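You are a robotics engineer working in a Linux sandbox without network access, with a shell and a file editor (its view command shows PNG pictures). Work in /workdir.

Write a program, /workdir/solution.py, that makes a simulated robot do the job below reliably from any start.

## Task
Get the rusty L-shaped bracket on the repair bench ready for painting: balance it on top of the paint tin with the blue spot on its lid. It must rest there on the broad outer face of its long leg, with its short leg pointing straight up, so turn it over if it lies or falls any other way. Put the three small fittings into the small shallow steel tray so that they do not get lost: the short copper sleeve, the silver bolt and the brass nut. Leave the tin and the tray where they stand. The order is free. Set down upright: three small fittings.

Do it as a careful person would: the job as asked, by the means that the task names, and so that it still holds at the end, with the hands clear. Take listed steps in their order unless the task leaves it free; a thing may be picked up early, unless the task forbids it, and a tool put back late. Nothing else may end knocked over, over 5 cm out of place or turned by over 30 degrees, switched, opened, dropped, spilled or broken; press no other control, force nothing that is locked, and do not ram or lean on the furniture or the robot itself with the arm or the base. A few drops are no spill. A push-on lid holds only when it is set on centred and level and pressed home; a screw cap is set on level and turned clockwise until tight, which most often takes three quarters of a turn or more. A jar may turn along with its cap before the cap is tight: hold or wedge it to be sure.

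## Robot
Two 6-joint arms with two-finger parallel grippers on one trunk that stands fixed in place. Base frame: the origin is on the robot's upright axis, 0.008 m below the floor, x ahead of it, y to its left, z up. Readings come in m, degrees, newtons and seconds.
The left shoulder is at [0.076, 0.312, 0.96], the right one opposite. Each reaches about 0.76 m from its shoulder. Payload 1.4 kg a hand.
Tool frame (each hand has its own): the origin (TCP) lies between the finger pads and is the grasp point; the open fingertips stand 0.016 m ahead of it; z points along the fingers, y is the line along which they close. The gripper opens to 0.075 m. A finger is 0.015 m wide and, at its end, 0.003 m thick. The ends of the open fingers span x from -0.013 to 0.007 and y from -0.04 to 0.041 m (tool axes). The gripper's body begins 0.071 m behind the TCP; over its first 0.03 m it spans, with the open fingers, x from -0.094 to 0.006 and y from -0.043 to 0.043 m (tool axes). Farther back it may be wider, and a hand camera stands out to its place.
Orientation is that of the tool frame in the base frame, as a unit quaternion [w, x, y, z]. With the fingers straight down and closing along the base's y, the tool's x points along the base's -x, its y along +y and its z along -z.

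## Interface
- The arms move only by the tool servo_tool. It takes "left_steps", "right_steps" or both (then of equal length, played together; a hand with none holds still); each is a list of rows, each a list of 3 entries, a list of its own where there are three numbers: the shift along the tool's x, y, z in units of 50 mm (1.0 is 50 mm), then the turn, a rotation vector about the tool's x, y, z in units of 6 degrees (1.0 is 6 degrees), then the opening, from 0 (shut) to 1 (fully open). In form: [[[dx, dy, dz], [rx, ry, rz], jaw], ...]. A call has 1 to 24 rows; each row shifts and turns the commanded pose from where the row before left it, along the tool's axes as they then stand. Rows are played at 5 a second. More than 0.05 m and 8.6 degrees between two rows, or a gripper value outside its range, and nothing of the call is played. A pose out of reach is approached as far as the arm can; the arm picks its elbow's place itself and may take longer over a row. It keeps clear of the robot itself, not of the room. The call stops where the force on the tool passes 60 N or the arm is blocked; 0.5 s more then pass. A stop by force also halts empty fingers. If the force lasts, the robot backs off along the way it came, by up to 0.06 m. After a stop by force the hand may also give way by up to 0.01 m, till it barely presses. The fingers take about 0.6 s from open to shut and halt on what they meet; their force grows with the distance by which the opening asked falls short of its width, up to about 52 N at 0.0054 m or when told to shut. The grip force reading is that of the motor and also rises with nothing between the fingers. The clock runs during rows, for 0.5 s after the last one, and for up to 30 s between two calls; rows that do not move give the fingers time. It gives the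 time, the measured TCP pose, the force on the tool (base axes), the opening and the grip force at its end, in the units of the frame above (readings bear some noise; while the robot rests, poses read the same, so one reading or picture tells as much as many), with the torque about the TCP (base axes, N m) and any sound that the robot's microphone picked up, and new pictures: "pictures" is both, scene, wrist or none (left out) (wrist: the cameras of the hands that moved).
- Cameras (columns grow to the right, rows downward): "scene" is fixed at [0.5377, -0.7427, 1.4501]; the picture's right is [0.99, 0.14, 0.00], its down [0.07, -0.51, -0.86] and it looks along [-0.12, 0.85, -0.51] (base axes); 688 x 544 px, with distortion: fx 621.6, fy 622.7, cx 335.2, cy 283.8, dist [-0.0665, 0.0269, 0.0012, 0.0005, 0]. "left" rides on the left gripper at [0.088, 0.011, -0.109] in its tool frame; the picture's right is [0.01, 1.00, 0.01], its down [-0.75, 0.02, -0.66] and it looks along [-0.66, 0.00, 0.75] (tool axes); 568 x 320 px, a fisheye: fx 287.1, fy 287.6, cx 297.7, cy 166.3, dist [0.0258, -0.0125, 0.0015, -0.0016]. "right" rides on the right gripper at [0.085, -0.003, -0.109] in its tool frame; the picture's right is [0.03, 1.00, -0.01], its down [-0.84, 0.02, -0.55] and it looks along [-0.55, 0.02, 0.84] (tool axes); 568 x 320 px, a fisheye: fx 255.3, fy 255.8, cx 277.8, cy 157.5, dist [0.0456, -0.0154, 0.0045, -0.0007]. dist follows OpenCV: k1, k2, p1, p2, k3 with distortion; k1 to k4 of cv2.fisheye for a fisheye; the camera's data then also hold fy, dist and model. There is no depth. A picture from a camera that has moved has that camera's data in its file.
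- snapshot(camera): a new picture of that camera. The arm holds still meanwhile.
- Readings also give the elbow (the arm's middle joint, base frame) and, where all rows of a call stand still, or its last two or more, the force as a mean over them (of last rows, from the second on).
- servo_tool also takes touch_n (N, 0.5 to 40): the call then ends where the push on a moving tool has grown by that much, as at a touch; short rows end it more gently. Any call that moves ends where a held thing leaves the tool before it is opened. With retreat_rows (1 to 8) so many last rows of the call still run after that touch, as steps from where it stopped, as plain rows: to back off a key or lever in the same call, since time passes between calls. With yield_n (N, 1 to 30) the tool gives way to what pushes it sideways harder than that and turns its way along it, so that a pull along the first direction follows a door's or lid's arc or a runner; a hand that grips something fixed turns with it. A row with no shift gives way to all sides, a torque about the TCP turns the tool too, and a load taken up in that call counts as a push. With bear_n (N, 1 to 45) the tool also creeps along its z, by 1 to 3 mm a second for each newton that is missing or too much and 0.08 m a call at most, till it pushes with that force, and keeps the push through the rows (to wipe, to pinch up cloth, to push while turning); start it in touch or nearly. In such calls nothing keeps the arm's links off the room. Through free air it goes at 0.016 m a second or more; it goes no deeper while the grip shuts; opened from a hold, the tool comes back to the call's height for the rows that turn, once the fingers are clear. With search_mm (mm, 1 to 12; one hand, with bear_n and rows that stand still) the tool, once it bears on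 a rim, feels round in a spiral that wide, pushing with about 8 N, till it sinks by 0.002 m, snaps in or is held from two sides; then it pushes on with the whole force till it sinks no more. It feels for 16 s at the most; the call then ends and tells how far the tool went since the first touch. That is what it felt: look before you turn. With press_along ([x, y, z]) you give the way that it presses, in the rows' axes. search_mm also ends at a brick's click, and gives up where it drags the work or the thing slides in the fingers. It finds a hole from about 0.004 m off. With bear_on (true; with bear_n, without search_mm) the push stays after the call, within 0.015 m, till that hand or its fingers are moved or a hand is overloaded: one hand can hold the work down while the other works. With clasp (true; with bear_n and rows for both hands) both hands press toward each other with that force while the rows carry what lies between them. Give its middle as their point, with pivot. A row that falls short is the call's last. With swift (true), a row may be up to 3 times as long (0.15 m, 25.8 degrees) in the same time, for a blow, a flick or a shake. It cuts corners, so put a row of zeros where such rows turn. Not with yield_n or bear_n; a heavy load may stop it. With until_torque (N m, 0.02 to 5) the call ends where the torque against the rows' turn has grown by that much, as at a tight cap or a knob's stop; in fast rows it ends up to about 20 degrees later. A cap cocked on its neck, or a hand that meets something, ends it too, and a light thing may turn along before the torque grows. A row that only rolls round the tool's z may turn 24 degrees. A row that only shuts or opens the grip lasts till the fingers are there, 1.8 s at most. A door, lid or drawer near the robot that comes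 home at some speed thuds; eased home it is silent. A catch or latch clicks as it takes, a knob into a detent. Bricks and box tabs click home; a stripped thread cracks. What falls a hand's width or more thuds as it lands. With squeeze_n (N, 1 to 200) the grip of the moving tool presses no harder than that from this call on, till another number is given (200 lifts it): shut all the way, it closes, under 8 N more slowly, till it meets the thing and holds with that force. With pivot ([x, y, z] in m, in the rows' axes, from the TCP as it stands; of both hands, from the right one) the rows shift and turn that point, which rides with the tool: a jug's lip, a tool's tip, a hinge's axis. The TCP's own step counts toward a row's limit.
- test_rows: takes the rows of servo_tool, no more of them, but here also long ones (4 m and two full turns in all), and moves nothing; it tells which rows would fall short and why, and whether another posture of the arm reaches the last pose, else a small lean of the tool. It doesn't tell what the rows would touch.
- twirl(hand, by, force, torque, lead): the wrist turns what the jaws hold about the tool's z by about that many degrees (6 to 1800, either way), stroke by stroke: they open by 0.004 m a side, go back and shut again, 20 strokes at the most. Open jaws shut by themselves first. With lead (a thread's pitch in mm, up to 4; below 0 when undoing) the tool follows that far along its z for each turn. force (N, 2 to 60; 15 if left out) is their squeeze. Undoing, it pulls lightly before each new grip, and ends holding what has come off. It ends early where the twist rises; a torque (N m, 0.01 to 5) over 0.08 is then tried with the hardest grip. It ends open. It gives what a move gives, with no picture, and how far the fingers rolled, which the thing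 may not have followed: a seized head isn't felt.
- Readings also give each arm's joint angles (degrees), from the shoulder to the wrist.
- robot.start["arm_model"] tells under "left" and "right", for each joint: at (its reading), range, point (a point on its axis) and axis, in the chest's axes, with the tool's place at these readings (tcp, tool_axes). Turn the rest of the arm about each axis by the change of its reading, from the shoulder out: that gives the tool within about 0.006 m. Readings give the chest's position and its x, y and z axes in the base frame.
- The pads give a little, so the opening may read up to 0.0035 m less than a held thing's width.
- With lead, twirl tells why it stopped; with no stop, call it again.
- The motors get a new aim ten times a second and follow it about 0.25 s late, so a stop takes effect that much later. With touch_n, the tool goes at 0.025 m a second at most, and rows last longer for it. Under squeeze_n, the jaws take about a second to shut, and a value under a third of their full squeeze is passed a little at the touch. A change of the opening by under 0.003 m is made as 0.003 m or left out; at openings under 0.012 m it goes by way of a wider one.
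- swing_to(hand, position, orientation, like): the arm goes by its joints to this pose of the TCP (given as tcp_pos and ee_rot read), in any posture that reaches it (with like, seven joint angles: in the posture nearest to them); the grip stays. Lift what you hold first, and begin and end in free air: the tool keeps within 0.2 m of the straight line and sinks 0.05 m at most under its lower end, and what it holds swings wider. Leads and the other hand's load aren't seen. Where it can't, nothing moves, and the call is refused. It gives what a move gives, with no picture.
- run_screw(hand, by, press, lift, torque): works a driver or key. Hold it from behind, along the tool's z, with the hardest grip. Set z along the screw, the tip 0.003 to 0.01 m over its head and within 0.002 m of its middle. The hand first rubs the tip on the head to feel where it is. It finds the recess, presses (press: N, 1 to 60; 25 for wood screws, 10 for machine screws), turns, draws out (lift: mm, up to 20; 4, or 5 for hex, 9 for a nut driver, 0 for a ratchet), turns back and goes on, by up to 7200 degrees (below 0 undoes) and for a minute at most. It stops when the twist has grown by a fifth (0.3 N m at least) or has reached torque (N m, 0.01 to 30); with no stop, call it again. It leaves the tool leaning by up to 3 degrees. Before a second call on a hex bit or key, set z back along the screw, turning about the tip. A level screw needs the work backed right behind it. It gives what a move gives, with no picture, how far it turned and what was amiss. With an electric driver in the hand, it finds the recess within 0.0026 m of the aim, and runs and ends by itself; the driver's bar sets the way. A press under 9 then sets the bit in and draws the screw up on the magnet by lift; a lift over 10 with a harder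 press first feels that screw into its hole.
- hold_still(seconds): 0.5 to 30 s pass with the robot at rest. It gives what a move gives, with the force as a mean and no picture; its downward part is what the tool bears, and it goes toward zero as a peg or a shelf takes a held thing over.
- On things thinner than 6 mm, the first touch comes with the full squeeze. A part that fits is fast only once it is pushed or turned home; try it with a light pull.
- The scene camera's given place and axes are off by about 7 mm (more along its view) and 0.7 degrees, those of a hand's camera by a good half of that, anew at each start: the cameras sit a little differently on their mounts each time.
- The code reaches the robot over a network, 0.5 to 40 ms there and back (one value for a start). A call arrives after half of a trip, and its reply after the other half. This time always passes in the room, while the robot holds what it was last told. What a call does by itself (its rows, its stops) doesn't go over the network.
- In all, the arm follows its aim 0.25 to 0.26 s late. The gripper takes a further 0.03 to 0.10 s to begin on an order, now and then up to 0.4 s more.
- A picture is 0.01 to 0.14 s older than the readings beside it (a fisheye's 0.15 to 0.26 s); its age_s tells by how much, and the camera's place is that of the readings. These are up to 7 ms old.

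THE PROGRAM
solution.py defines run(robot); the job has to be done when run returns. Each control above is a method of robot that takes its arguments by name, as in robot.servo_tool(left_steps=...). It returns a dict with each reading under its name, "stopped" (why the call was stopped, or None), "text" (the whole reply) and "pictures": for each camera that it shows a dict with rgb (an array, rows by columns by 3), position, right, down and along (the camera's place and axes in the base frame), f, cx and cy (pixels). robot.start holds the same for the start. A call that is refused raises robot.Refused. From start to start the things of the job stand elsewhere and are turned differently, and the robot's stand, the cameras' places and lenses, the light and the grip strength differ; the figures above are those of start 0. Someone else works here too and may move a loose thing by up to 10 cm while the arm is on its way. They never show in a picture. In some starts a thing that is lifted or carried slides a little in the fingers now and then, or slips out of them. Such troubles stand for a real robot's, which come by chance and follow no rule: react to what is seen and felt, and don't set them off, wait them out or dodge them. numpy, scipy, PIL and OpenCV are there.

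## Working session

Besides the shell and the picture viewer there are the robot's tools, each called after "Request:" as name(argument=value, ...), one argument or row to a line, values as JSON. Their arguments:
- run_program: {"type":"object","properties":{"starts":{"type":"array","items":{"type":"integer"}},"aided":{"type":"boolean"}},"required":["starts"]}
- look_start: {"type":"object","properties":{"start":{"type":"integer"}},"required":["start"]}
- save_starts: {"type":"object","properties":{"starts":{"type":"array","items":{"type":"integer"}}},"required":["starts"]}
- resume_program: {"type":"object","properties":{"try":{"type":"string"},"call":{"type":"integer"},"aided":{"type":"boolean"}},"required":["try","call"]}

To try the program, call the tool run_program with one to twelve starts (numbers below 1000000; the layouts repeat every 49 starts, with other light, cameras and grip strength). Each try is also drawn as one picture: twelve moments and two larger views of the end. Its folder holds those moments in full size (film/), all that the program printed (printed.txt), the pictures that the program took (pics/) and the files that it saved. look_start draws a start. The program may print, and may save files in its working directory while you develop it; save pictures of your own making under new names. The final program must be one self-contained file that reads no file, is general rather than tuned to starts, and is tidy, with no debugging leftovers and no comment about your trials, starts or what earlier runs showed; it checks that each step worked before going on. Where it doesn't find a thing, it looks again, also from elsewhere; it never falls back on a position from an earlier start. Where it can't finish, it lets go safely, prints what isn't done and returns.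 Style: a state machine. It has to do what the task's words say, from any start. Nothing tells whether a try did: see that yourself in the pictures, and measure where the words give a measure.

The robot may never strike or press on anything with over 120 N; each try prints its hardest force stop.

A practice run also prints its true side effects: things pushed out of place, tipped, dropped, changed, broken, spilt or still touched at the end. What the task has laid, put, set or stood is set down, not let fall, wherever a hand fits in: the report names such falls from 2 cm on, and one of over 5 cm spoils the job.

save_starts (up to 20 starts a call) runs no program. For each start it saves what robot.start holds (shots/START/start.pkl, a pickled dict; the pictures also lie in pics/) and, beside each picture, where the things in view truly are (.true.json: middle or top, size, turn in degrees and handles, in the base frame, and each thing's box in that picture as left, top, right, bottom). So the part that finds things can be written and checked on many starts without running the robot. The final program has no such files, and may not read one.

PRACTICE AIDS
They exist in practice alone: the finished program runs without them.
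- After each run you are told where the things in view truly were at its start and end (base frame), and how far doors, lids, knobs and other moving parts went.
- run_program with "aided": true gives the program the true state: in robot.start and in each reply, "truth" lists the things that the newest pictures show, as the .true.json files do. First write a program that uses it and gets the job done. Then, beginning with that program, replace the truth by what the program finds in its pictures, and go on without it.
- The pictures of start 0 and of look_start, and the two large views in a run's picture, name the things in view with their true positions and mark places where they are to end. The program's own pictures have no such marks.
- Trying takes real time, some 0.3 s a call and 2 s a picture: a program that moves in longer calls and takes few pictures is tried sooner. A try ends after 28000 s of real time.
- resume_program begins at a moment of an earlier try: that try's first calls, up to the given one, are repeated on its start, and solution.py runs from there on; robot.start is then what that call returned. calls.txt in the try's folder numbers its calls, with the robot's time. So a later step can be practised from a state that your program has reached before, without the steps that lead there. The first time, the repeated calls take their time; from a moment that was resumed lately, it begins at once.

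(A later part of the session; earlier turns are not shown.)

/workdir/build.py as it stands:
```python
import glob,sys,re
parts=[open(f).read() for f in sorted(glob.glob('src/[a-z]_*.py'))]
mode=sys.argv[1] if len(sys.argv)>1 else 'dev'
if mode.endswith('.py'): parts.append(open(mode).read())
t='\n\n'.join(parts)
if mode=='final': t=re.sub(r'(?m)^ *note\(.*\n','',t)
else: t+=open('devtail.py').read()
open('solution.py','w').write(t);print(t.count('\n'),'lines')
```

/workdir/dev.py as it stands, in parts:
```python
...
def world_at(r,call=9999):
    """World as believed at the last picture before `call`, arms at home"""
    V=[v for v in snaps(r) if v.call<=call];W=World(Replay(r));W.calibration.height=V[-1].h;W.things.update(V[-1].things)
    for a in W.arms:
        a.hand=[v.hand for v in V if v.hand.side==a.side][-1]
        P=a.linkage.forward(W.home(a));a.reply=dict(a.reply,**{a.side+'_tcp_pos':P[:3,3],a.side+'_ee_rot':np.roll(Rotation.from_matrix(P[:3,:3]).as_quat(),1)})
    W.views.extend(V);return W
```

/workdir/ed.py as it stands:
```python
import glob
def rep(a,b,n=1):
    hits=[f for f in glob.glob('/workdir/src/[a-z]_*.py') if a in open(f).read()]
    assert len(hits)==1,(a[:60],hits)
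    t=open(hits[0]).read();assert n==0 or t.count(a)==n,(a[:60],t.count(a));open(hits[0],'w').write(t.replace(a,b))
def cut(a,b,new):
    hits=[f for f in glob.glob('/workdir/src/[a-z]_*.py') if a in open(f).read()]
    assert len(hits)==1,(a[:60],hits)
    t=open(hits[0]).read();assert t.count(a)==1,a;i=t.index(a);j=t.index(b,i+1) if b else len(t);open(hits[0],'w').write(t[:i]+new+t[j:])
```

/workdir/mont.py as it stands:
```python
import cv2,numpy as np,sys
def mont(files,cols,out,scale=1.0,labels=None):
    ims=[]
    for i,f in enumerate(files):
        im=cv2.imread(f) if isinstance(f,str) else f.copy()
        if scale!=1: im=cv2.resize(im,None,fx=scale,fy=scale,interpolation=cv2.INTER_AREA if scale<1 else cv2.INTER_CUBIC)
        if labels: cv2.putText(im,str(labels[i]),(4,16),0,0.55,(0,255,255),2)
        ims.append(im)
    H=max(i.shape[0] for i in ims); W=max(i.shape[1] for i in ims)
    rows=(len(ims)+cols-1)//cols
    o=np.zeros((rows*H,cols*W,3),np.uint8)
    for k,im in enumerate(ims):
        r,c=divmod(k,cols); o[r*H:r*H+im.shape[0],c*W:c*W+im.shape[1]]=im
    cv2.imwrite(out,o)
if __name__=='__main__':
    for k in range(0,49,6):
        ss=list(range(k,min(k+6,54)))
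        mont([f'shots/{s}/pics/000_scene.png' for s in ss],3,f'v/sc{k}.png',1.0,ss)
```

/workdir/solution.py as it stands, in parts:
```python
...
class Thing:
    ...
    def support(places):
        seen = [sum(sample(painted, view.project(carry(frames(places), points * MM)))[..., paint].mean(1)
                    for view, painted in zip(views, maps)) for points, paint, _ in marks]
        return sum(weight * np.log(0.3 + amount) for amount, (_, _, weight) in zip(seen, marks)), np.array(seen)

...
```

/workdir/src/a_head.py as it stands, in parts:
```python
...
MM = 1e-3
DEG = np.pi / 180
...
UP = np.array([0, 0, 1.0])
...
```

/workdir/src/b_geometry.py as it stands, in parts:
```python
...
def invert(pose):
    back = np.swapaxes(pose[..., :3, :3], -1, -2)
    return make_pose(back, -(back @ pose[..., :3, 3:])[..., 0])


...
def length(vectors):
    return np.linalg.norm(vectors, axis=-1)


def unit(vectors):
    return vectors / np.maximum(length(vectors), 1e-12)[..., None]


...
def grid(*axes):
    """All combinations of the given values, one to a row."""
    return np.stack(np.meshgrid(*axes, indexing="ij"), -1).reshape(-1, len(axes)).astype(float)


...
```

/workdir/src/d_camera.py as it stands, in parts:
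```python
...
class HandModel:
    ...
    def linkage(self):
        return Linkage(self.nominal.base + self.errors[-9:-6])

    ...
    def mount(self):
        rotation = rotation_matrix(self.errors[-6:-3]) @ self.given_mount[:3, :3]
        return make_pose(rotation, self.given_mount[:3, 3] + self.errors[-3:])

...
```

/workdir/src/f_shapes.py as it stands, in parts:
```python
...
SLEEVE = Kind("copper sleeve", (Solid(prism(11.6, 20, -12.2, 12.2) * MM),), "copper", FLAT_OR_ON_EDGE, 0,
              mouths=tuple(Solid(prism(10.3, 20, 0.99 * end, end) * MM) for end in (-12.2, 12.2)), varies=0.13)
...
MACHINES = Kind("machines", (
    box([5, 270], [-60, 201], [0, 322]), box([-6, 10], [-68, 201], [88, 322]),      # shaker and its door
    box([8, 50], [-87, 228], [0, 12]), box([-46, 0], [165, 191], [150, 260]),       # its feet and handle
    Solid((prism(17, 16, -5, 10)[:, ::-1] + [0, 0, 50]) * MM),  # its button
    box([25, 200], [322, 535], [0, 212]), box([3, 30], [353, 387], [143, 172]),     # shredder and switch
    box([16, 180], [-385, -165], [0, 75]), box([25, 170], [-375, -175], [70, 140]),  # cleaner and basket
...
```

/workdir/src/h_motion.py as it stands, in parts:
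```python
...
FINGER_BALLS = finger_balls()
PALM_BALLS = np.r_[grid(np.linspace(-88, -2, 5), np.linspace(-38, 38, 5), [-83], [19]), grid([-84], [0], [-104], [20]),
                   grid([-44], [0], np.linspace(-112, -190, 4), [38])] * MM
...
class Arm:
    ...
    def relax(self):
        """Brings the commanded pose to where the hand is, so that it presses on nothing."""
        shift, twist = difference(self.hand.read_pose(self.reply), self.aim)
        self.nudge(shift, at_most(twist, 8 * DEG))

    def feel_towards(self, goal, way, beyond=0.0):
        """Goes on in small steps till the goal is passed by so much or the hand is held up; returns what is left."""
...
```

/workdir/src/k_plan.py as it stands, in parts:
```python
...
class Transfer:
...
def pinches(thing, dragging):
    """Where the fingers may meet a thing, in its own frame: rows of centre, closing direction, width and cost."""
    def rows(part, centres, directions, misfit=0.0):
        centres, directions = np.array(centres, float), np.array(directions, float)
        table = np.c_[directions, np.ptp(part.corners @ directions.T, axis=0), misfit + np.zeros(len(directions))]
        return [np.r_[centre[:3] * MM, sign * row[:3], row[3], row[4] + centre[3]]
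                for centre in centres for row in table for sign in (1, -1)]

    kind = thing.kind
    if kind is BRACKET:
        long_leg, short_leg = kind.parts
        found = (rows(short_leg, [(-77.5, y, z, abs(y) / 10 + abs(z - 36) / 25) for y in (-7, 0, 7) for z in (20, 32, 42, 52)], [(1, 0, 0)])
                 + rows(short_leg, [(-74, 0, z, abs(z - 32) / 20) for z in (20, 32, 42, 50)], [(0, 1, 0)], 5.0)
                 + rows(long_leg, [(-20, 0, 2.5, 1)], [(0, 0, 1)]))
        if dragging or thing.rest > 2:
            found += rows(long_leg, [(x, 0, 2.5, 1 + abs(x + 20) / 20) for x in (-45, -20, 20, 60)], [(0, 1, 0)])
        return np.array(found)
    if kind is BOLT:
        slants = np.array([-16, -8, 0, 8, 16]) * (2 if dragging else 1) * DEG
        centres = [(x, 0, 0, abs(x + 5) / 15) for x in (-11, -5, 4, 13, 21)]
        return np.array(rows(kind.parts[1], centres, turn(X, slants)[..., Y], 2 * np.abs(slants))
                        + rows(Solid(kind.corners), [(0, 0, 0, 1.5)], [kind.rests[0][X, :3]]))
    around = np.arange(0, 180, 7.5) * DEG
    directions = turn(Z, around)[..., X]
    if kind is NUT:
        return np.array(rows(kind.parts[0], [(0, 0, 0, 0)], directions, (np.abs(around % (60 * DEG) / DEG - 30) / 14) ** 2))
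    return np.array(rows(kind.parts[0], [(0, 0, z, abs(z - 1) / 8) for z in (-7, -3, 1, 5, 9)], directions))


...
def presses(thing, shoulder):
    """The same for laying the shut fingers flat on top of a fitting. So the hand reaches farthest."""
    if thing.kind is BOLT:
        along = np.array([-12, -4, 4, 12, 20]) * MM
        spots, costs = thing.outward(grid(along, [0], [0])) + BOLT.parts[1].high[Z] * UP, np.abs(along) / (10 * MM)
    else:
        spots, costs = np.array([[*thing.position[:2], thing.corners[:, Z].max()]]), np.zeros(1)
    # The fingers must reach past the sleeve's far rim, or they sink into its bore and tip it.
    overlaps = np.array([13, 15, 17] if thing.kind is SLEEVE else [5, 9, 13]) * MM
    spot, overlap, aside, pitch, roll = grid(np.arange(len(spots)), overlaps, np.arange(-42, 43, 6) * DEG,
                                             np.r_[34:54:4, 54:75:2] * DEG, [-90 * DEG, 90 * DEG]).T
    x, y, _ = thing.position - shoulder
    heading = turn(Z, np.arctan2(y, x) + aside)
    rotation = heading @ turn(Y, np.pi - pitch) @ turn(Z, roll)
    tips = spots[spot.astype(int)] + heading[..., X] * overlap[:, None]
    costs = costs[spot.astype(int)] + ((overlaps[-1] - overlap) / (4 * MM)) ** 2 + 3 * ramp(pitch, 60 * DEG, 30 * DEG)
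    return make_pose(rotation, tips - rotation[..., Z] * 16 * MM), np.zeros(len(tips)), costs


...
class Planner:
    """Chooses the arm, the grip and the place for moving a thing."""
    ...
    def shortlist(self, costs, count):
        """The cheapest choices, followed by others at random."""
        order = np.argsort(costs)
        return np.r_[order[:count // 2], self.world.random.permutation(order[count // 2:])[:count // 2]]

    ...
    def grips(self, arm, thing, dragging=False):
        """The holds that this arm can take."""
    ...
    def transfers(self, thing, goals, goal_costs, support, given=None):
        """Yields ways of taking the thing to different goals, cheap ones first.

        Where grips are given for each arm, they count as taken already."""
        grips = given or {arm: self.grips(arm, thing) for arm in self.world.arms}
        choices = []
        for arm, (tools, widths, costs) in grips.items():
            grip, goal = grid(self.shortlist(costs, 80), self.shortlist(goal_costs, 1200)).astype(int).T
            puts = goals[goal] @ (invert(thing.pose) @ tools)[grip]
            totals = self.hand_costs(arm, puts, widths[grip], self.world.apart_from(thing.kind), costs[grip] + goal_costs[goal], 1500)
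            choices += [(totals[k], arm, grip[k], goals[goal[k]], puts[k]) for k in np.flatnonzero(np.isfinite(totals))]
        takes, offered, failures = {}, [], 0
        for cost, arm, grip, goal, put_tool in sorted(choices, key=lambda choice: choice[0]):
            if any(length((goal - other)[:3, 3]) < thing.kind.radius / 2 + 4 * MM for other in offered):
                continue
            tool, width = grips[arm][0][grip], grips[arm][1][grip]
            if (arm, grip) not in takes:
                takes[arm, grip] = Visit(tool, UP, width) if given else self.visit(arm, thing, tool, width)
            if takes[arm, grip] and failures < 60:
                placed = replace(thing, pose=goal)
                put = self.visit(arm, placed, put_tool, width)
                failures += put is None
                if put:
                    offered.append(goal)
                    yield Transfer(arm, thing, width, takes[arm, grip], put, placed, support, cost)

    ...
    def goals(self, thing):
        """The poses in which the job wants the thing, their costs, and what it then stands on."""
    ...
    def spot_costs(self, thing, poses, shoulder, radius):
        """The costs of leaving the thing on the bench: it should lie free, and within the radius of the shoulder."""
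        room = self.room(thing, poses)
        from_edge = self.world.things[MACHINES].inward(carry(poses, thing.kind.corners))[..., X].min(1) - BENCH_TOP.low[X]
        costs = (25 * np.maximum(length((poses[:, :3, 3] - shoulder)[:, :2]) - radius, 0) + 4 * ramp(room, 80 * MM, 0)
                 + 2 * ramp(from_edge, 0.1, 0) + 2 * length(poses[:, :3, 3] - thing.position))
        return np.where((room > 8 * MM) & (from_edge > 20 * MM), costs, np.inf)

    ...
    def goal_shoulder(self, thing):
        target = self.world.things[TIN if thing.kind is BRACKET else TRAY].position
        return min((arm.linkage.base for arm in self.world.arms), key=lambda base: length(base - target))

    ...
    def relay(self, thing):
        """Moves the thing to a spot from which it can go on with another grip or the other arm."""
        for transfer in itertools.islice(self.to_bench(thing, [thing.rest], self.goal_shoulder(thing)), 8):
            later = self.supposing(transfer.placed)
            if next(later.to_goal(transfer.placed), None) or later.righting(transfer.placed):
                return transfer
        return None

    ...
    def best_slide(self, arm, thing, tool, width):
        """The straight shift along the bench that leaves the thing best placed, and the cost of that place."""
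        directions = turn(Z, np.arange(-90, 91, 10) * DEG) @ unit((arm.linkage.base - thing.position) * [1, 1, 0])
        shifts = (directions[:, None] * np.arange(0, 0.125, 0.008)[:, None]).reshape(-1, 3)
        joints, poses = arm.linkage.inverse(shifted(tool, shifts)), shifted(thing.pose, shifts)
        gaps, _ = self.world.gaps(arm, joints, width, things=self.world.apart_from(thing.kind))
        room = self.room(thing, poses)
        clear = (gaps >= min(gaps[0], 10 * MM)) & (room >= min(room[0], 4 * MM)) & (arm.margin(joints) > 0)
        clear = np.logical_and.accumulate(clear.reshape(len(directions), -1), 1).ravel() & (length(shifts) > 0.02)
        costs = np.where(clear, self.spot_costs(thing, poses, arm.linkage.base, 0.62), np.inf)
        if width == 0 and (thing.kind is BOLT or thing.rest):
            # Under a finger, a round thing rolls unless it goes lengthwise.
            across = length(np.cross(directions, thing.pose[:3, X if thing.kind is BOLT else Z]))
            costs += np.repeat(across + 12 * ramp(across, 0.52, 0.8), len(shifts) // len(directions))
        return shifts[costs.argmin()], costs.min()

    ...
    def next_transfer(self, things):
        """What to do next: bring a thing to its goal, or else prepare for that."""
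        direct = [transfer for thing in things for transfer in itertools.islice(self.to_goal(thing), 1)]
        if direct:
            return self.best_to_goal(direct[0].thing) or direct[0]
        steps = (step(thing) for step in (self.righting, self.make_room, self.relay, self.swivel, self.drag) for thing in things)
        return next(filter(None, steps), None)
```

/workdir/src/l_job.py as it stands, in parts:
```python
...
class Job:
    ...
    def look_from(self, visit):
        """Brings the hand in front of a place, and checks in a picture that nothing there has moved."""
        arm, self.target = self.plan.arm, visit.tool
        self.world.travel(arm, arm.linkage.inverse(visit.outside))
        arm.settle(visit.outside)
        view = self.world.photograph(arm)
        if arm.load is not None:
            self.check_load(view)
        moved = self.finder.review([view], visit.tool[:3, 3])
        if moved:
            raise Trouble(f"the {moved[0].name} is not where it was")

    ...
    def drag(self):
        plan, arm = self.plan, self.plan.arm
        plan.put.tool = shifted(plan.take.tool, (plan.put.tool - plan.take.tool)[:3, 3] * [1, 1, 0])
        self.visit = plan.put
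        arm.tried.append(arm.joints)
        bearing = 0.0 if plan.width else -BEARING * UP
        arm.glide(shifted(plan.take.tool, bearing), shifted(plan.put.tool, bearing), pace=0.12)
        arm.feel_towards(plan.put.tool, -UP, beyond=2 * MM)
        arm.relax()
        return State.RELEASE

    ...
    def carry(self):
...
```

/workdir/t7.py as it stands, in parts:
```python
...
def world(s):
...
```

View /workdir/v/a.png

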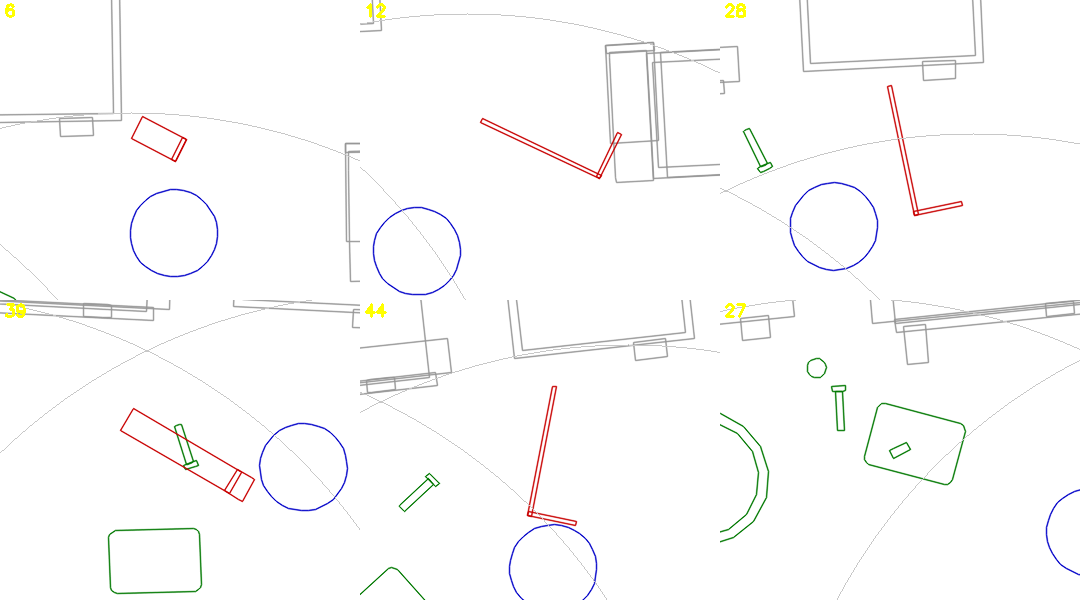

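```bash
cd /workdir && cat > te.py <<'EOF'
from ed import *
rep('''        if dragging or thing.rest > 2:
            found += rows(long_leg, [(x, 0, 2.5, 1 + abs(x + 20) / 20) for x in (-45, -20, 20, 60)], [(0, 1, 0)])
''','''        along = [(x, 0, 2.5, 1 + abs(x + 20) / 20) for x in (-48, -20, 10, 40, 68)]
        if dragging or thing.rest > 2:
            found += rows(long_leg, along, [(0, 1, 0)])
        if thing.rest:
            found += rows(long_leg, along, [(0, 0, 1)])
''')
rep('''            grip, goal = grid(self.shortlist(costs, 80), self.shortlist(goal_costs, 1200)).astype(int).T
            puts = goals[goal] @ (invert(thing.pose) @ tools)[grip]
''','''            held = invert(thing.pose) @ tools
            lowest = carry(held, [arm.hand.mount[:3, 3], PALM_EDGE]) @ heights[:, :3].T + heights[:, 3]
            from_above = np.flatnonzero((lowest.min(1) > self.world.height + 10 * MM).any(1))
            grip, goal = grid(from_above[self.shortlist(costs[from_above], 80)], self.shortlist(goal_costs, 1200)).astype(int).T
            puts = goals[goal] @ held[grip]
''')
rep('''        choices = []
        for arm, (tools, widths, costs) in grips.items():
''','''        heights = np.unique(goals[:, Z].round(4), axis=0)
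        choices = []
        for arm, (tools, widths, costs) in grips.items():
''')
rep('''PALM_BALLS = np.r_''','''PALM_EDGE = np.array([-94, 0, -76]) * MM
PALM_BALLS = np.r_''')
rep('''            if any(length((goal - other)[:3, 3]) < thing.kind.radius / 2 + 4 * MM for other in offered):
''','''            if any(length((goal - other)[:3, 3]) < apart and np.abs(goal - other).max() < turned for other in offered):
''')
rep('''        takes, offered, failures = {}, [], 0
''','''        apart, turned = (0.12, 0.4) if support.kind is MACHINES else (thing.kind.radius / 2 + 4 * MM, np.inf)
        takes, offered, failures = {}, [], 0
''')
rep('''self.goal_shoulder(thing)), 8):''','''self.goal_shoulder(thing)), 14):''')
rep('''self.spot_costs(thing, poses, arm.linkage.base, 0.62), np.inf)''','''self.spot_costs(thing, poses, arm.linkage.base, 0.45 if thing.rest else 0.62), np.inf)''')
EOF
python te.py; timeout 570 python t31.py l 3 6 8 10 12 16 18 24 25 27 28 32 35 39 44
```

```text
3 ss nut1 r0.50 stand 74 10s B1w23t0c3 B0w23t24c4 G0w20t0c0
6 racket3 r0.65 hines 17 5s FAIL
8 sleeve1 r0.51  bolt 15 12s D1w0t0c1 G0w23t0c4
10 sleeve1 r0.48  tray 53 8s B0w23t24c3 G0w23t0c0
12 racket1 r0.53 hines 36 2s FAIL
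16 sleeve1 r0.61  tray 11 16s B1w23t0c3 B0w23t24c5 G0w23t0c1
18 sleeve1 r0.59 hines 39 13s B1w23t0c2 B0w23t24c3 G0w23t0c1
24 sleeve1 r0.53 s nut 69 15s B1w23t0c2 B0w23t24c5 G0w23t0c0
25 sleeve1 r0.57  bolt 50 18s B1w23t0c2 B0w23t24c2 G0w23t0c0
27 ss nut1 r0.51  tray 9 7s B1w23t0c7 G0w23t0c5
28 racket1 r0.67 hines 23 2s FAIL
32 sleeve1 r0.64 s nut 47 9s B1w23t0c2 B0w23t24c5 G0w23t0c0
35 ss nut1 r0.44 leeve 52 9s B1w23t0c3 B0w23t24c4 G0w20t0c0
39 racket4 r0.56 t tin 8 8s FAIL
44 racket1 r0.57 t tin 4 3s FAIL
```

```bash
cd /workdir && cat > te.py <<'EOF'
from ed import *
rep('''        arm.feel_towards(plan.put.tool, -UP, beyond=2 * MM)
        arm.relax()
''','''        if arm.load is not None:
            arm.feel_towards(plan.put.tool, -UP, beyond=2 * MM)
        arm.relax()
''')
EOF
python te.py; timeout 570 python t7.py 14 40 32 4 16 46; cat > t29.py <<'EOF'
from dev import *
for r,c in (('021_start14',199),('020_start14',208),('020_start40',225)):
    W=world_at(r,c);P=Planner(W);s=W.things[SLEEVE];t=P.next_transfer([s])
    if t is None: print(None);continue
    T=t.take.tool;tip=carry(T,[[0,0,.016]])[0];hd=unit(T[:3,2]*[1,1,0]);print(t.dragged,t.width,t.cost,(tip-s.position)@hd/MM,np.arccos(-T[2,2])/DEG,t.placed.position-s.position)
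EOF
python t29.py
```

```text
14 56s nut0L w20 p28 s0 o26/26 c4.2 | bra0R w5 p36 s0 o26/26 c0.5 | bol0L w9 p40 s0 o37/10 c8.6 | DRAG sle0L w0 p68 s68 o0/0 c3.4 | sle0L w23 p40 s0 o26/16 c1.9
40 48s nut0L w20 p40 s0 o26/26 c3.5 | bra0R w30 p62 s0 o26/26 c10.5 | DRAG bol0L w0 p64 s-64 o0/0 c2.9 | bol0L w9 p50 s16 o26/10 c9.3 FAIL ['copper sleeve']
32 39s bol0L w9 p56 s-16 o26/16 c12.8 | nut0L w22 p50 s0 o26/10 c4.5 | sle0L w23 p58 s0 o26/16 c5.7 | DRAG bra0R w30 p50 s0 o26/26 c10.8 | DRAG bra0R w30 p46 s0 o26/26 c7.3 | STOP bra0R w30 p56 s0 o26/26 c8.2 | bra0R w5 p60 s0 o26/26 c0.9
4 47s bol0R w9 p40 s0 o26/26 c7.6 | nut0R w22 p44 s0 o26/10 c4.2 | bra0R w5 p44 s0 o26/26 c0.4 | DRAG sle0L w0 p60 s60 o0/0 c2.8 | sle0L w23 p40 s0 o26/10 c2.6
16 47s bol0L w9 p49 s8 o26/26 c8.3 | nut0R w22 p44 s0 o26/10 c4.9 | sle0L w23 p54 s0 o26/16 c3.5 | bra0R w5 p54 s0 o41/26 c2.3
46 53s bol0L w9 p52 s16 o26/26 c9.3 | nut0L w20 p32 s0 o26/10 c3.4 | sle0L w23 p52 s0 o16/16 c3.9 | bra0R w5 p44 s0 o26/26 c5.5
True 0.0 3.6422704536776624 13.000000000000004 70.0 [-0.083  0.029  0.   ]
True 0.0 5.2984753940641625 13.000000000000055 70.0 [-0.083  0.029  0.   ]
True 0.0 5.233885623078188 12.999999999999993 70.0 [-0.094  0.074  0.   ]
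```

```bash
cd /workdir && cat > te.py <<'EOF'
from ed import *
rep('[13, 15, 17] if','[9, 11, 13, 15, 17] if')
rep('((overlaps[-1] - overlap) / (4 * MM)) ** 2','((overlaps[-1] - overlap) / (4 * MM)) ** 3')
rep('The fingers must reach past the sleeve\'s far rim, or they sink into its bore and tip it.','The fingers should reach past the sleeve\'s far rim, lest they sink into its bore and tip it.')
EOF
python te.py; python t29.py;  timeout 570 python t7.py 40 47; python build.py dev; cp -r src bak/src_022
```

```text
True 0.0 3.6683443042878023 13.000000000000004 68.00000000000001 [-0.083  0.029  0.   ]
True 0.0 5.2984753940641625 13.000000000000055 70.0 [-0.083  0.029  0.   ]
True 0.0 5.233885623078188 12.999999999999993 70.0 [-0.094  0.074  0.   ]
40 49s nut0L w20 p40 s0 o26/26 c3.5 | bra0R w30 p62 s0 o26/26 c10.5 | DRAG bol0L w0 p64 s-64 o0/0 c2.9 | bol0L w9 p50 s16 o26/10 c9.3 | DRAG sle0L w0 p70 s70 o0/0 c11.3 | sle0L w23 p52 s0 o26/16 c3.1
47 -
2241 lines
```

Request:
run_program(
  starts=[14,15,11,4,10,12,13,18],
  aided=true,
)

```text
start 14: the program ran to its end; ended at 826 s after 325 calls; force stops 0; side effects: coupling tipped; coupling was dropped, not set down; picture: runs/022_start14/film.png
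truly, at the start (base frame, m): rusty bracket middle [0.617, -0.153, 0.93], turned 51.0 degrees; bedroom paint tin middle [0.478, -0.011, 0.961], turned -115.0 degrees; large bolt middle [0.575, 0.076, 0.906], turned -112.0 degrees; drip tray top [0.476, 0.237, 0.904], turned 69.0 degrees; large brass nut middle [0.586, 0.303, 0.905], turned -113.0 degrees; large coupling middle [0.724, 0.198, 0.913], turned -143.0 degrees; drip tray middle [0.476, 0.237, 0.907], turned 69.0 degrees; expired card middle [0.561, 0.519, 0.953], turned -127.0 degrees; card stand middle [0.593, 0.495, 0.915], turned -127.0 degrees; expired card middle [0.581, 0.504, 0.953], turned -127.0 degrees; expired card middle [0.601, 0.49, 0.953], turned -127.0 degrees; expired card middle [0.625, 0.471, 0.953], turned -127.0 degrees; ultrasonic cleaner start button middle [0.718, -0.296, 0.94], slid to -0.0 (shut 0.0, open 0.004)
truly, at the end (base frame, m): rusty bracket middle [0.476, 0.003, 1.052], turned 100.0 degrees; bedroom paint tin middle [0.478, -0.011, 0.961], turned -115.0 degrees; large bolt middle [0.488, 0.26, 0.91], turned -20.0 degrees; drip tray top [0.476, 0.236, 0.904], turned 69.0 degrees; large brass nut middle [0.49, 0.23, 0.909], turned -111.0 degrees; large coupling middle [0.655, 0.56, 0.912], turned -61.0 degrees; expired card middle [0.561, 0.519, 0.953], turned -127.0 degrees; expired card middle [0.58, 0.505, 0.953], turned -127.0 degrees; wire wheel middle [0.583, -0.644, 1.05], turned to 0.0 degrees (shut 0.0, open 360.0); expired card middle [0.607, 0.485, 0.953], turned -127.0 degrees; drip tray middle [0.476, 0.236, 0.907], turned 69.0 degrees; card stand middle [0.593, 0.495, 0.915], turned -127.0 degrees; expired card middle [0.625, 0.471, 0.953], turned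 -127.0 degrees; wire wheel switch middle [0.488, -0.784, 0.945], turned to -0.0 degrees (shut 0.0, open 50.0)
truly, parts that move: ultrasonic cleaner start button slides from 0 (shut) to 4 (open) mm: -0 at the start, -0 to -0 on the way, -0 at the end; wire wheel turns from 0 (shut) to 360 (open) degrees: 0 at the start, 0 to 0 on the way, 0 at the end; wire wheel switch turns from 0 (shut) to 50 (open) degrees: -0 at the start, -0 to -0 on the way, -0 at the end; paint shaker door turns from 0 (shut) to 110 (open) degrees: 0 at the start, 0 to 0 on the way, 0 at the end; shredder switch turns from 0 (shut) to 50 (open) degrees: 0 at the start, 0 to 0 on the way, 0 at the end; paint shaker start button slides from 0 (shut) to 4 (open) mm: -0 at the start, -0 to -0 on the way, -0 at the end; paint shaker clamp slides from 0 (shut) to 36 (open) mm: 0 at the start, 0 to 0 on the way, 0 at the end; paint shaker cradle turns from -12 (shut) to 12 (open) degrees: 0 at the start, 0 to 0 on the way, 0 at the end
Not done: the copper sleeve does not rest upright in the steel tray.

start 15: the program ran to its end; ended at 758 s after 319 calls; force stops 0; side effects: none; picture: runs/022_start15/film.png
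truly, at the start (base frame, m): rusty bracket middle [0.556, -0.397, 0.937], turned 157.0 degrees; bedroom paint tin middle [0.51, -0.161, 0.968], turned -178.0 degrees; large bolt middle [0.685, -0.155, 0.913], turned 179.0 degrees; drip tray top [0.435, -0.004, 0.911], turned -95.0 degrees; large brass nut middle [0.424, 0.152, 0.912], turned 31.0 degrees; large coupling middle [0.564, 0.119, 0.919], turned 115.0 degrees; expired card middle [0.5, 0.332, 0.96], turned -64.0 degrees; expired card middle [0.522, 0.343, 0.96], turned -64.0 degrees; card stand middle [0.536, 0.349, 0.922], turned -64.0 degrees; expired card middle [0.544, 0.353, 0.96], turned -64.0 degrees; expired card middle [0.572, 0.367, 0.96], turned -64.0 degrees; drip tray middle [0.435, -0.004, 0.914], turned -95.0 degrees; wire wheel switch middle [0.51, -0.879, 0.951], turned to -0.0 degrees (shut 0.0, open 50.0); wire wheel middle [0.601, -0.736, 1.057], turned to 0.0 degrees (shut 0.0, open 360.0)
truly, at the end (base frame, m): rusty bracket middle [0.507, -0.162, 1.059], turned -171.0 degrees; bedroom paint tin middle [0.51, -0.161, 0.968], turned -178.0 degrees; large bolt middle [0.44, 0.001, 0.917], turned 115.0 degrees; drip tray top [0.435, -0.004, 0.911], turned -95.0 degrees; large brass nut middle [0.449, 0.022, 0.915], turned 22.0 degrees; large coupling middle [0.42, -0.021, 0.923], turned 117.0 degrees; expired card middle [0.5, 0.332, 0.96], turned -64.0 degrees; expired card middle [0.522, 0.343, 0.96], turned -64.0 degrees; expired card middle [0.544, 0.353, 0.96], turned -64.0 degrees; card stand middle [0.536, 0.349, 0.922], turned -64.0 degrees; expired card middle [0.572, 0.367, 0.96], turned -64.0 degrees; wire wheel middle [0.601, -0.736, 1.057], turned to 0.0 degrees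 (shut 0.0, open 360.0)
truly, parts that move: wire wheel switch turns from 0 (shut) to 50 (open) degrees: -0 at the start, -0 to -0 on the way, -0 at the end; wire wheel turns from 0 (shut) to 360 (open) degrees: 0 at the start, 0 to 0 on the way, 0 at the end; shredder switch turns from 0 (shut) to 50 (open) degrees: 0 at the start, 0 to 0 on the way, 0 at the end; paint shaker door turns from 0 (shut) to 110 (open) degrees: 0 at the start, 0 to 0 on the way, 0 at the end; ultrasonic cleaner start button slides from 0 (shut) to 4 (open) mm: -0 at the start, -0 to -0 on the way, -0 at the end; paint shaker start button slides from 0 (shut) to 4 (open) mm: -0 at the start, -0 to -0 on the way, -0 at the end; paint shaker clamp slides from 0 (shut) to 36 (open) mm: 0 at the start, 0 to 0 on the way, 0 at the end; paint shaker cradle turns from -12 (shut) to 12 (open) degrees: 0 at the start, 0 to 0 on the way, 0 at the end
Done: the bracket rests on the tin and the fittings are in the tray.

start 11: the program ran to its end; ended at 669 s after 302 calls; force stops 0; side effects: none; picture: runs/022_start11/film.png
truly, at the start (base frame, m): rusty bracket middle [0.61, -0.348, 0.921], turned 94.0 degrees; bedroom paint tin middle [0.668, -0.115, 0.952], turned -64.0 degrees; large bolt middle [0.537, 0.155, 0.897], turned 88.0 degrees; drip tray top [0.524, 0.03, 0.895], turned -69.0 degrees; large brass nut middle [0.483, 0.157, 0.896], turned 177.0 degrees; large coupling middle [0.595, 0.219, 0.904], turned -171.0 degrees; expired card middle [0.462, 0.484, 0.944], turned -31.0 degrees; expired card middle [0.475, 0.505, 0.944], turned -31.0 degrees; card stand middle [0.483, 0.518, 0.906], turned -31.0 degrees; expired card middle [0.488, 0.526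, 0.944], turned -31.0 degrees; expired card middle [0.503, 0.553, 0.944], turned -31.0 degrees; drip tray middle [0.524, 0.03, 0.898], turned -69.0 degrees
truly, at the end (base frame, m): rusty bracket middle [0.668, -0.102, 1.043], turned 88.0 degrees; bedroom paint tin middle [0.668, -0.115, 0.952], turned -64.0 degrees; large bolt middle [0.531, 0.026, 0.901], turned -174.0 degrees; drip tray top [0.524, 0.03, 0.895], turned -69.0 degrees; large brass nut middle [0.531, 0.001, 0.9], turned 140.0 degrees; large coupling middle [0.516, 0.055, 0.908], turned 157.0 degrees; expired card middle [0.462, 0.484, 0.944], turned -31.0 degrees; expired card middle [0.475, 0.505, 0.944], turned -31.0 degrees; expired card middle [0.488, 0.526, 0.944], turned -31.0 degrees; expired card middle [0.503, 0.553, 0.944], turned -31.0 degrees; card stand middle [0.483, 0.518, 0.906], turned -31.0 degrees; wire wheel middle [0.687, -0.549, 1.042], turned to 0.0 degrees (shut 0.0, open 360.0); shredder switch middle [0.722, 0.513, 1.049], turned to 0.0 degrees (shut 0.0, open 50.0); wire wheel switch middle [0.612, -0.701, 0.936], turned to -0.0 degrees (shut 0.0, open 50.0)
truly, parts that move: shredder switch turns from 0 (shut) to 50 (open) degrees: 0 at the start, 0 to 0 on the way, 0 at the end; wire wheel turns from 0 (shut) to 360 (open) degrees: 0 at the start, 0 to 0 on the way, 0 at the end; wire wheel switch turns from 0 (shut) to 50 (open) degrees: -0 at the start, -0 to -0 on the way, -0 at the end; paint shaker door turns from 0 (shut) to 110 (open) degrees: 0 at the start, 0 to 0 on the way, 0 at the end; paint shaker start button slides from 0 (shut) to 4 (open) mm: -0 at the start, -0 to -0 on the way, -0 at the end; paint shaker clamp slides from 0 (shut) to 36 (open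) mm: 0 at the start, 0 to 0 on the way, 0 at the end; ultrasonic cleaner start button slides from 0 (shut) to 4 (open) mm: -0 at the start, -0 to -0 on the way, -0 at the end; paint shaker cradle turns from -12 (shut) to 12 (open) degrees: 0 at the start, 0 to 0 on the way, 0 at the end
CARRY: the brass nut is not where it was
Done: the bracket rests on the tin and the fittings are in the tray.

start 4: the program ran to its end; ended at 747 s after 340 calls; force stops 0; side effects: none; picture: runs/022_start4/film.png
truly, at the start (base frame, m): rusty bracket middle [0.413, -0.239, 0.929], turned 75.0 degrees; bedroom paint tin middle [0.587, -0.197, 0.96], turned -32.0 degrees; large bolt middle [0.589, -0.075, 0.905], turned -169.0 degrees; drip tray top [0.416, -0.078, 0.902], turned 33.0 degrees; large brass nut middle [0.387, 0.226, 0.903], turned 102.0 degrees; large coupling middle [0.671, 0.101, 0.91], turned 176.0 degrees; expired card middle [0.514, 0.354, 0.952], turned -108.0 degrees; expired card middle [0.537, 0.346, 0.952], turned -108.0 degrees; expired card middle [0.561, 0.339, 0.952], turned -108.0 degrees; card stand middle [0.552, 0.341, 0.914], turned -108.0 degrees; expired card middle [0.59, 0.329, 0.952], turned -108.0 degrees; drip tray middle [0.416, -0.078, 0.905], turned 33.0 degrees; shredder switch middle [0.717, 0.27, 1.057], turned to 0.0 degrees (shut 0.0, open 50.0); wire wheel middle [0.531, -0.777, 1.049], turned to 0.0 degrees (shut 0.0, open 360.0); ultrasonic cleaner start button middle [0.665, -0.429, 0.939], slid to -0.0 (shut 0.0, open 0.004)
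truly, at the end (base frame, m): rusty bracket middle [0.586, -0.181, 1.051], turned 90.0 degrees; bedroom paint tin middle [0.587, -0.197, 0.96], turned -32.0 degrees; large bolt middle [0.416, -0.074, 0.908], turned 153.0 degrees; drip tray top [0.415, -0.077, 0.902], turned 34.0 degrees; large brass nut middle [0.432, -0.055, 0.907], turned 108.0 degrees; large coupling middle [0.395, -0.093, 0.914], turned 83.0 degrees; expired card middle [0.514, 0.354, 0.952], turned -108.0 degrees; expired card middle [0.537, 0.346, 0.952], turned -108.0 degrees; expired card middle [0.561, 0.339, 0.952], turned -108.0 degrees; card stand middle [0.552, 0.341, 0.914], turned -108.0 degrees; expired card middle [0.59, 0.329, 0.952], turned -108.0 degrees; wire wheel middle [0.531, -0.777, 1.049], turned to 0.0 degrees (shut 0.0, open 360.0); ultrasonic cleaner start button middle [0.665, -0.429, 0.939], slid to -0.0 (shut 0.0, open 0.004)
truly, parts that move: shredder switch turns from 0 (shut) to 50 (open) degrees: 0 at the start, 0 to 0 on the way, 0 at the end; wire wheel turns from 0 (shut) to 360 (open) degrees: 0 at the start, 0 to 0 on the way, 0 at the end; ultrasonic cleaner start button slides from 0 (shut) to 4 (open) mm: -0 at the start, -0 to -0 on the way, -0 at the end; paint shaker door turns from 0 (shut) to 110 (open) degrees: 0 at the start, 0 to 0 on the way, 0 at the end; paint shaker start button slides from 0 (shut) to 4 (open) mm: -0 at the start, -0 to -0 on the way, -0 at the end; paint shaker clamp slides from 0 (shut) to 36 (open) mm: 0 at the start, 0 to 0 on the way, 0 at the end; paint shaker cradle turns from -12 (shut) to 12 (open) degrees: 0 at the start, 0 to 0 on the way, 0 at the end; cucumber seed drawer slides from 0 (shut) to 120 (open)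 mm: 0 at the start, 0 to 0 on the way, 0 at the end
CARRY: the brass nut is not where it was
Done: the bracket rests on the tin and the fittings are in the tray.

start 10: the program ran to its end; ended at 546 s after 244 calls; force stops 0; side effects: none; picture: runs/022_start10/film.png
truly, at the start (base frame, m): rusty bracket middle [0.485, -0.599, 0.939], turned 33.0 degrees; bedroom paint tin middle [0.425, -0.303, 0.97], turned -94.0 degrees; large bolt middle [0.619, -0.191, 0.915], turned 151.0 degrees; drip tray top [0.437, -0.174, 0.913], turned -85.0 degrees; large brass nut middle [0.509, 0.132, 0.914], turned -50.0 degrees; large coupling middle [0.598, -0.081, 0.922], turned -134.0 degrees; expired card middle [0.426, 0.542, 0.962], turned -108.0 degrees; expired card middle [0.45, 0.534, 0.962], turned -108.0 degrees; expired card middle [0.473, 0.527, 0.962], turned -108.0 degrees; card stand middle [0.464, 0.53, 0.924], turned -108.0 degrees; expired card middle [0.502, 0.517, 0.962], turned -108.0 degrees; wire wheel middle [0.565, -0.613, 1.059], turned to 0.0 degrees (shut 0.0, open 360.0); drip tray middle [0.437, -0.174, 0.916], turned -85.0 degrees; wire wheel switch middle [0.475, -0.756, 0.953], turned to -0.0 degrees (shut 0.0, open 50.0); paint shaker door middle [0.682, 0.144, 1.114], turned to 0.0 degrees (shut 0.0, open 110.0); paint shaker start button middle [0.683, 0.07, 0.959], slid to -0.0 (shut 0.0, open 0.004)
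truly, at the end (base frame, m): rusty bracket middle [0.429, -0.29, 1.061], turned 80.0 degrees; bedroom paint tin middle [0.425, -0.303, 0.97], turned -94.0 degrees; large bolt middle [0.441, -0.14, 0.919], turned 169.0 degrees; drip tray top [0.436, -0.175, 0.913], turned -86.0 degrees; large brass nut middle [0.439, -0.168, 0.918], turned -72.0 degrees; large coupling middle [0.444, -0.202, 0.926], turned 125.0 degrees; card stand middle [0.464, 0.53, 0.924], turned -108.0 degrees; wire wheel middle [0.565, -0.613, 1.059], turned to 0.0 degrees (shut 0.0, open 360.0); drip tray middle [0.436, -0.175, 0.916], turned -86.0 degrees; wire wheel switch middle [0.475, -0.756, 0.953], turned to -0.0 degrees (shut 0.0, open 50.0); shredder switch middle [0.711, 0.44, 1.067], turned to 0.0 degrees (shut 0.0, open 50.0)
truly, parts that move: wire wheel turns from 0 (shut) to 360 (open) degrees: 0 at the start, 0 to 0 on the way, 0 at the end; wire wheel switch turns from 0 (shut) to 50 (open) degrees: -0 at the start, -0 to -0 on the way, -0 at the end; paint shaker door turns from 0 (shut) to 110 (open) degrees: 0 at the start, 0 to 0 on the way, 0 at the end; paint shaker start button slides from 0 (shut) to 4 (open) mm: -0 at the start, -0 to -0 on the way, -0 at the end; shredder switch turns from 0 (shut) to 50 (open) degrees: 0 at the start, 0 to 0 on the way, 0 at the end; ultrasonic cleaner start button slides from 0 (shut) to 4 (open) mm: -0 at the start, -0 to -0 on the way, -0 at the end; paint shaker clamp slides from 0 (shut) to 36 (open) mm: 0 at the start, 0 to 0 on the way, 0 at the end; paint shaker cradle turns from -12 (shut) to 12 (open) degrees: 0 at the start, 0 to 0 on the way, 0 at the end
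Done: the bracket rests on the tin and the fittings are in the tray.

start 12: the program ran to its end; ended at 637 s after 282 calls; force stops 0; side effects: none; picture: runs/022_start12/film.png
truly, at the start (base frame, m): rusty bracket middle [0.555, -0.379, 0.939], turned 16.0 degrees; bedroom paint tin middle [0.461, -0.239, 0.97], turned 66.0 degrees; large bolt middle [0.674, -0.135, 0.915], turned -173.0 degrees; drip tray top [0.485, 0.096, 0.913], turned 16.0 degrees; large brass nut middle [0.58, 0.152, 0.914], turned -142.0 degrees; large coupling middle [0.597, -0.127, 0.922], turned -77.0 degrees; drip tray middle [0.485, 0.096, 0.916], turned 16.0 degrees; expired card middle [0.384, 0.571, 0.962], turned -72.0 degrees; expired card middle [0.407, 0.579, 0.962], turned -72.0 degrees; card stand middle [0.422, 0.584, 0.924], turned -72.0 degrees; expired card middle [0.43, 0.586, 0.962], turned -72.0 degrees; wire wheel switch middle [0.546, -0.652, 0.954], turned to -0.0 degrees (shut 0.0, open 50.0); expired card middle [0.46, 0.596, 0.962], turned -72.0 degrees; wire wheel middle [0.625, -0.503, 1.059], turned to 0.0 degrees (shut 0.0, open 360.0); paint shaker start button middle [0.694, 0.187, 0.959], slid to -0.0 (shut 0.0, open 0.004)
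truly, at the end (base frame, m): rusty bracket middle [0.473, -0.237, 1.061], turned 10.0 degrees; bedroom paint tin middle [0.461, -0.239, 0.97], turned 66.0 degrees; large bolt middle [0.489, 0.097, 0.919], turned -105.0 degrees; drip tray top [0.486, 0.095, 0.913], turned 16.0 degrees; large brass nut middle [0.462, 0.1, 0.917], turned -146.0 degrees; large coupling middle [0.463, 0.075, 0.926], turned -37.0 degrees; expired card middle [0.384, 0.571, 0.962], turned -72.0 degrees; expired card middle [0.407, 0.579, 0.962], turned -72.0 degrees; expired card middle [0.43, 0.586, 0.962], turned -72.0 degrees; card stand middle [0.422, 0.584, 0.924], turned -72.0 degrees; expired card middle [0.46, 0.596, 0.962], turned -72.0 degrees; wire wheel middle [0.625, -0.503, 1.059], turned to 0.0 degrees (shut 0.0, open 360.0); wire wheel switch middle [0.546, -0.652, 0.954], turned to -0.0 degrees (shut 0.0, open 50.0)
truly, parts that move: wire wheel switch turns from 0 (shut) to 50 (open) degrees: -0 at the start, -0 to -0 on the way, -0 at the end; wire wheel turns from 0 (shut) to 360 (open) degrees: 0 at the start, 0 to 0 on the way, 0 at the end; paint shaker start button slides from 0 (shut) to 4 (open) mm: -0 at the start, -0 to -0 on the way, -0 at the end; shredder switch turns from 0 (shut) to 50 (open) degrees: 0 at the start, 0 to 0 on the way, 0 at the end; paint shaker door turns from 0 (shut) to 110 (open) degrees: 0 at the start, 0 to 0 on the way, 0 at the end; ultrasonic cleaner start button slides from 0 (shut) to 4 (open) mm: -0 at the start, -0 to -0 on the way, -0 at the end; paint shaker clamp slides from 0 (shut) to 36 (open) mm: 0 at the start, 0 to 0 on the way, 0 at the end; paint shaker cradle turns from -12 (shut) to 12 (open) degrees: 0 at the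 start, 0 to 0 on the way, 0 at the end
APPROACH: the copper sleeve is not where it was
Done: the bracket rests on the tin and the fittings are in the tray.

start 13: the program ran to its end; ended at 621 s after 269 calls; force stops 0; side effects: none; picture: runs/022_start13/film.png
truly, at the start (base frame, m): rusty bracket middle [0.496, -0.177, 0.93], turned 7.0 degrees; bedroom paint tin middle [0.573, 0.078, 0.961], turned 43.0 degrees; large bolt middle [0.685, 0.158, 0.906], turned -66.0 degrees; drip tray top [0.445, 0.219, 0.904], turned -97.0 degrees; large brass nut middle [0.406, 0.429, 0.905], turned 76.0 degrees; large coupling middle [0.644, 0.221, 0.912], turned -68.0 degrees; drip tray middle [0.445, 0.219, 0.907], turned -97.0 degrees; wire wheel switch middle [0.513, -0.556, 0.945], turned to -0.0 degrees (shut 0.0, open 50.0); wire wheel middle [0.602, -0.412, 1.05], turned to 0.0 degrees (shut 0.0, open 360.0); expired card middle [0.477, 0.668, 0.953], turned -98.0 degrees; card stand middle [0.493, 0.666, 0.915], turned -98.0 degrees; expired card middle [0.502, 0.665, 0.953], turned -98.0 degrees; expired card middle [0.532, 0.661, 0.953], turned -98.0 degrees
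truly, at the end (base frame, m): rusty bracket middle [0.582, 0.088, 1.052], turned 56.0 degrees; bedroom paint tin middle [0.573, 0.078, 0.961], turned 43.0 degrees; large bolt middle [0.453, 0.246, 0.91], turned 10.0 degrees; drip tray top [0.443, 0.217, 0.904], turned -96.0 degrees; large brass nut middle [0.449, 0.22, 0.909], turned -51.0 degrees; large coupling middle [0.438, 0.186, 0.916], turned -177.0 degrees; wire wheel switch middle [0.513, -0.556, 0.945], turned to -0.0 degrees (shut 0.0, open 50.0); wire wheel middle [0.602, -0.412, 1.05], turned to 0.0 degrees (shut 0.0, open 360.0); drip tray middle [0.443, 0.217, 0.907], turned -96.0 degrees; paint shaker door middle [0.715, 0.346, 1.105], turned to 0.0 degrees (shut 0.0, open 110.0)
truly, parts that move: wire wheel switch turns from 0 (shut) to 50 (open) degrees: -0 at the start, -0 to -0 on the way, -0 at the end; wire wheel turns from 0 (shut) to 360 (open) degrees: 0 at the start, 0 to 0 on the way, 0 at the end; paint shaker door turns from 0 (shut) to 110 (open) degrees: 0 at the start, 0 to 0 on the way, 0 at the end; paint shaker start button slides from 0 (shut) to 4 (open) mm: -0 at the start, -0 to -0 on the way, -0 at the end; shredder switch turns from 0 (shut) to 50 (open) degrees: 0 at the start, 0 to 0 on the way, 0 at the end; ultrasonic cleaner start button slides from 0 (shut) to 4 (open) mm: -0 at the start, -0 to -0 on the way, -0 at the end; paint shaker clamp slides from 0 (shut) to 36 (open) mm: 0 at the start, 0 to 0 on the way, 0 at the end; paint shaker cradle turns from -12 (shut) to 12 (open) degrees: 0 at the start, 0 to 0 on the way, 0 at the end
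APPROACH: the copper sleeve is not where it was
Done: the bracket rests on the tin and the fittings are in the tray.

start 18: the program ran to its end; ended at 672 s after 291 calls; force stops 0; side effects: none; picture: runs/022_start18/film.png
truly, at the start (base frame, m): rusty bracket middle [0.545, -0.228, 0.926], turned 151.0 degrees; bedroom paint tin middle [0.508, -0.068, 0.957], turned -167.0 degrees; large bolt middle [0.617, 0.171, 0.902], turned 128.0 degrees; drip tray top [0.517, 0.06, 0.899], turned -37.0 degrees; large brass nut middle [0.372, 0.271, 0.9], turned 71.0 degrees; large coupling middle [0.658, 0.291, 0.907], turned 0.0 degrees; drip tray middle [0.517, 0.06, 0.902], turned -37.0 degrees; wire wheel middle [0.646, -0.474, 1.046], turned to 0.0 degrees (shut 0.0, open 360.0); paint shaker start button middle [0.709, 0.216, 0.946], slid to -0.0 (shut 0.0, open 0.004); wire wheel switch middle [0.567, -0.624, 0.94], turned to -0.0 degrees (shut 0.0, open 50.0); expired card middle [0.485, 0.681, 0.949], turned -107.0 degrees; card stand middle [0.523, 0.669, 0.911], turned -107.0 degrees; expired card middle [0.508, 0.673, 0.949], turned -107.0 degrees; expired card middle [0.532, 0.666, 0.949], turned -107.0 degrees; expired card middle [0.561, 0.657, 0.949], turned -107.0 degrees
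truly, at the end (base frame, m): rusty bracket middle [0.511, -0.052, 1.048], turned 108.0 degrees; bedroom paint tin middle [0.508, -0.068, 0.957], turned -167.0 degrees; large bolt middle [0.516, 0.058, 0.905], turned 83.0 degrees; drip tray top [0.516, 0.06, 0.899], turned -37.0 degrees; large brass nut middle [0.539, 0.046, 0.904], turned 82.0 degrees; large coupling middle [0.493, 0.068, 0.911], turned -51.0 degrees; expired card middle [0.485, 0.681, 0.949], turned -107.0 degrees; expired card middle [0.508, 0.673, 0.949], turned -107.0 degrees; expired card middle [0.532, 0.666, 0.949], turned -107.0 degrees; wire wheel middle [0.646, -0.474, 1.046], turned to 0.0 degrees (shut 0.0, open 360.0); wire wheel switch middle [0.567, -0.624, 0.94], turned to -0.0 degrees (shut 0.0, open 50.0); card stand middle [0.523, 0.669, 0.911], turned -107.0 degrees; expired card middle [0.561, 0.657, 0.949], turned -107.0 degrees; paint shaker door middle [0.703, 0.29, 1.101], turned to 0.0 degrees (shut 0.0, open 110.0)
truly, parts that move: wire wheel turns from 0 (shut) to 360 (open) degrees: 0 at the start, 0 to 0 on the way, 0 at the end; paint shaker start button slides from 0 (shut) to 4 (open) mm: -0 at the start, -0 to -0 on the way, -0 at the end; wire wheel switch turns from 0 (shut) to 50 (open) degrees: -0 at the start, -0 to -0 on the way, -0 at the end; shredder switch turns from 0 (shut) to 50 (open) degrees: 0 at the start, 0 to 0 on the way, 0 at the end; paint shaker door turns from 0 (shut) to 110 (open) degrees: 0 at the start, 0 to 0 on the way, 0 at the end; paint shaker clamp slides from 0 (shut) to 36 (open) mm: 0 at the start, 0 to 0 on the way, 0 at the end; ultrasonic cleaner start button slides from 0 (shut) to 4 (open) mm: -0 at the start, -0 to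 -0 on the way, -0 at the end; paint shaker cradle turns from -12 (shut) to 12 (open) degrees: 0 at the start, 0 to 0 on the way, 0 at the end
APPROACH: the silver bolt is not where it was
SET_DOWN: the copper sleeve met something on its way down
SET_DOWN: the copper sleeve met something on its way down
Done: the bracket rests on the tin and the fittings are in the tray.
```

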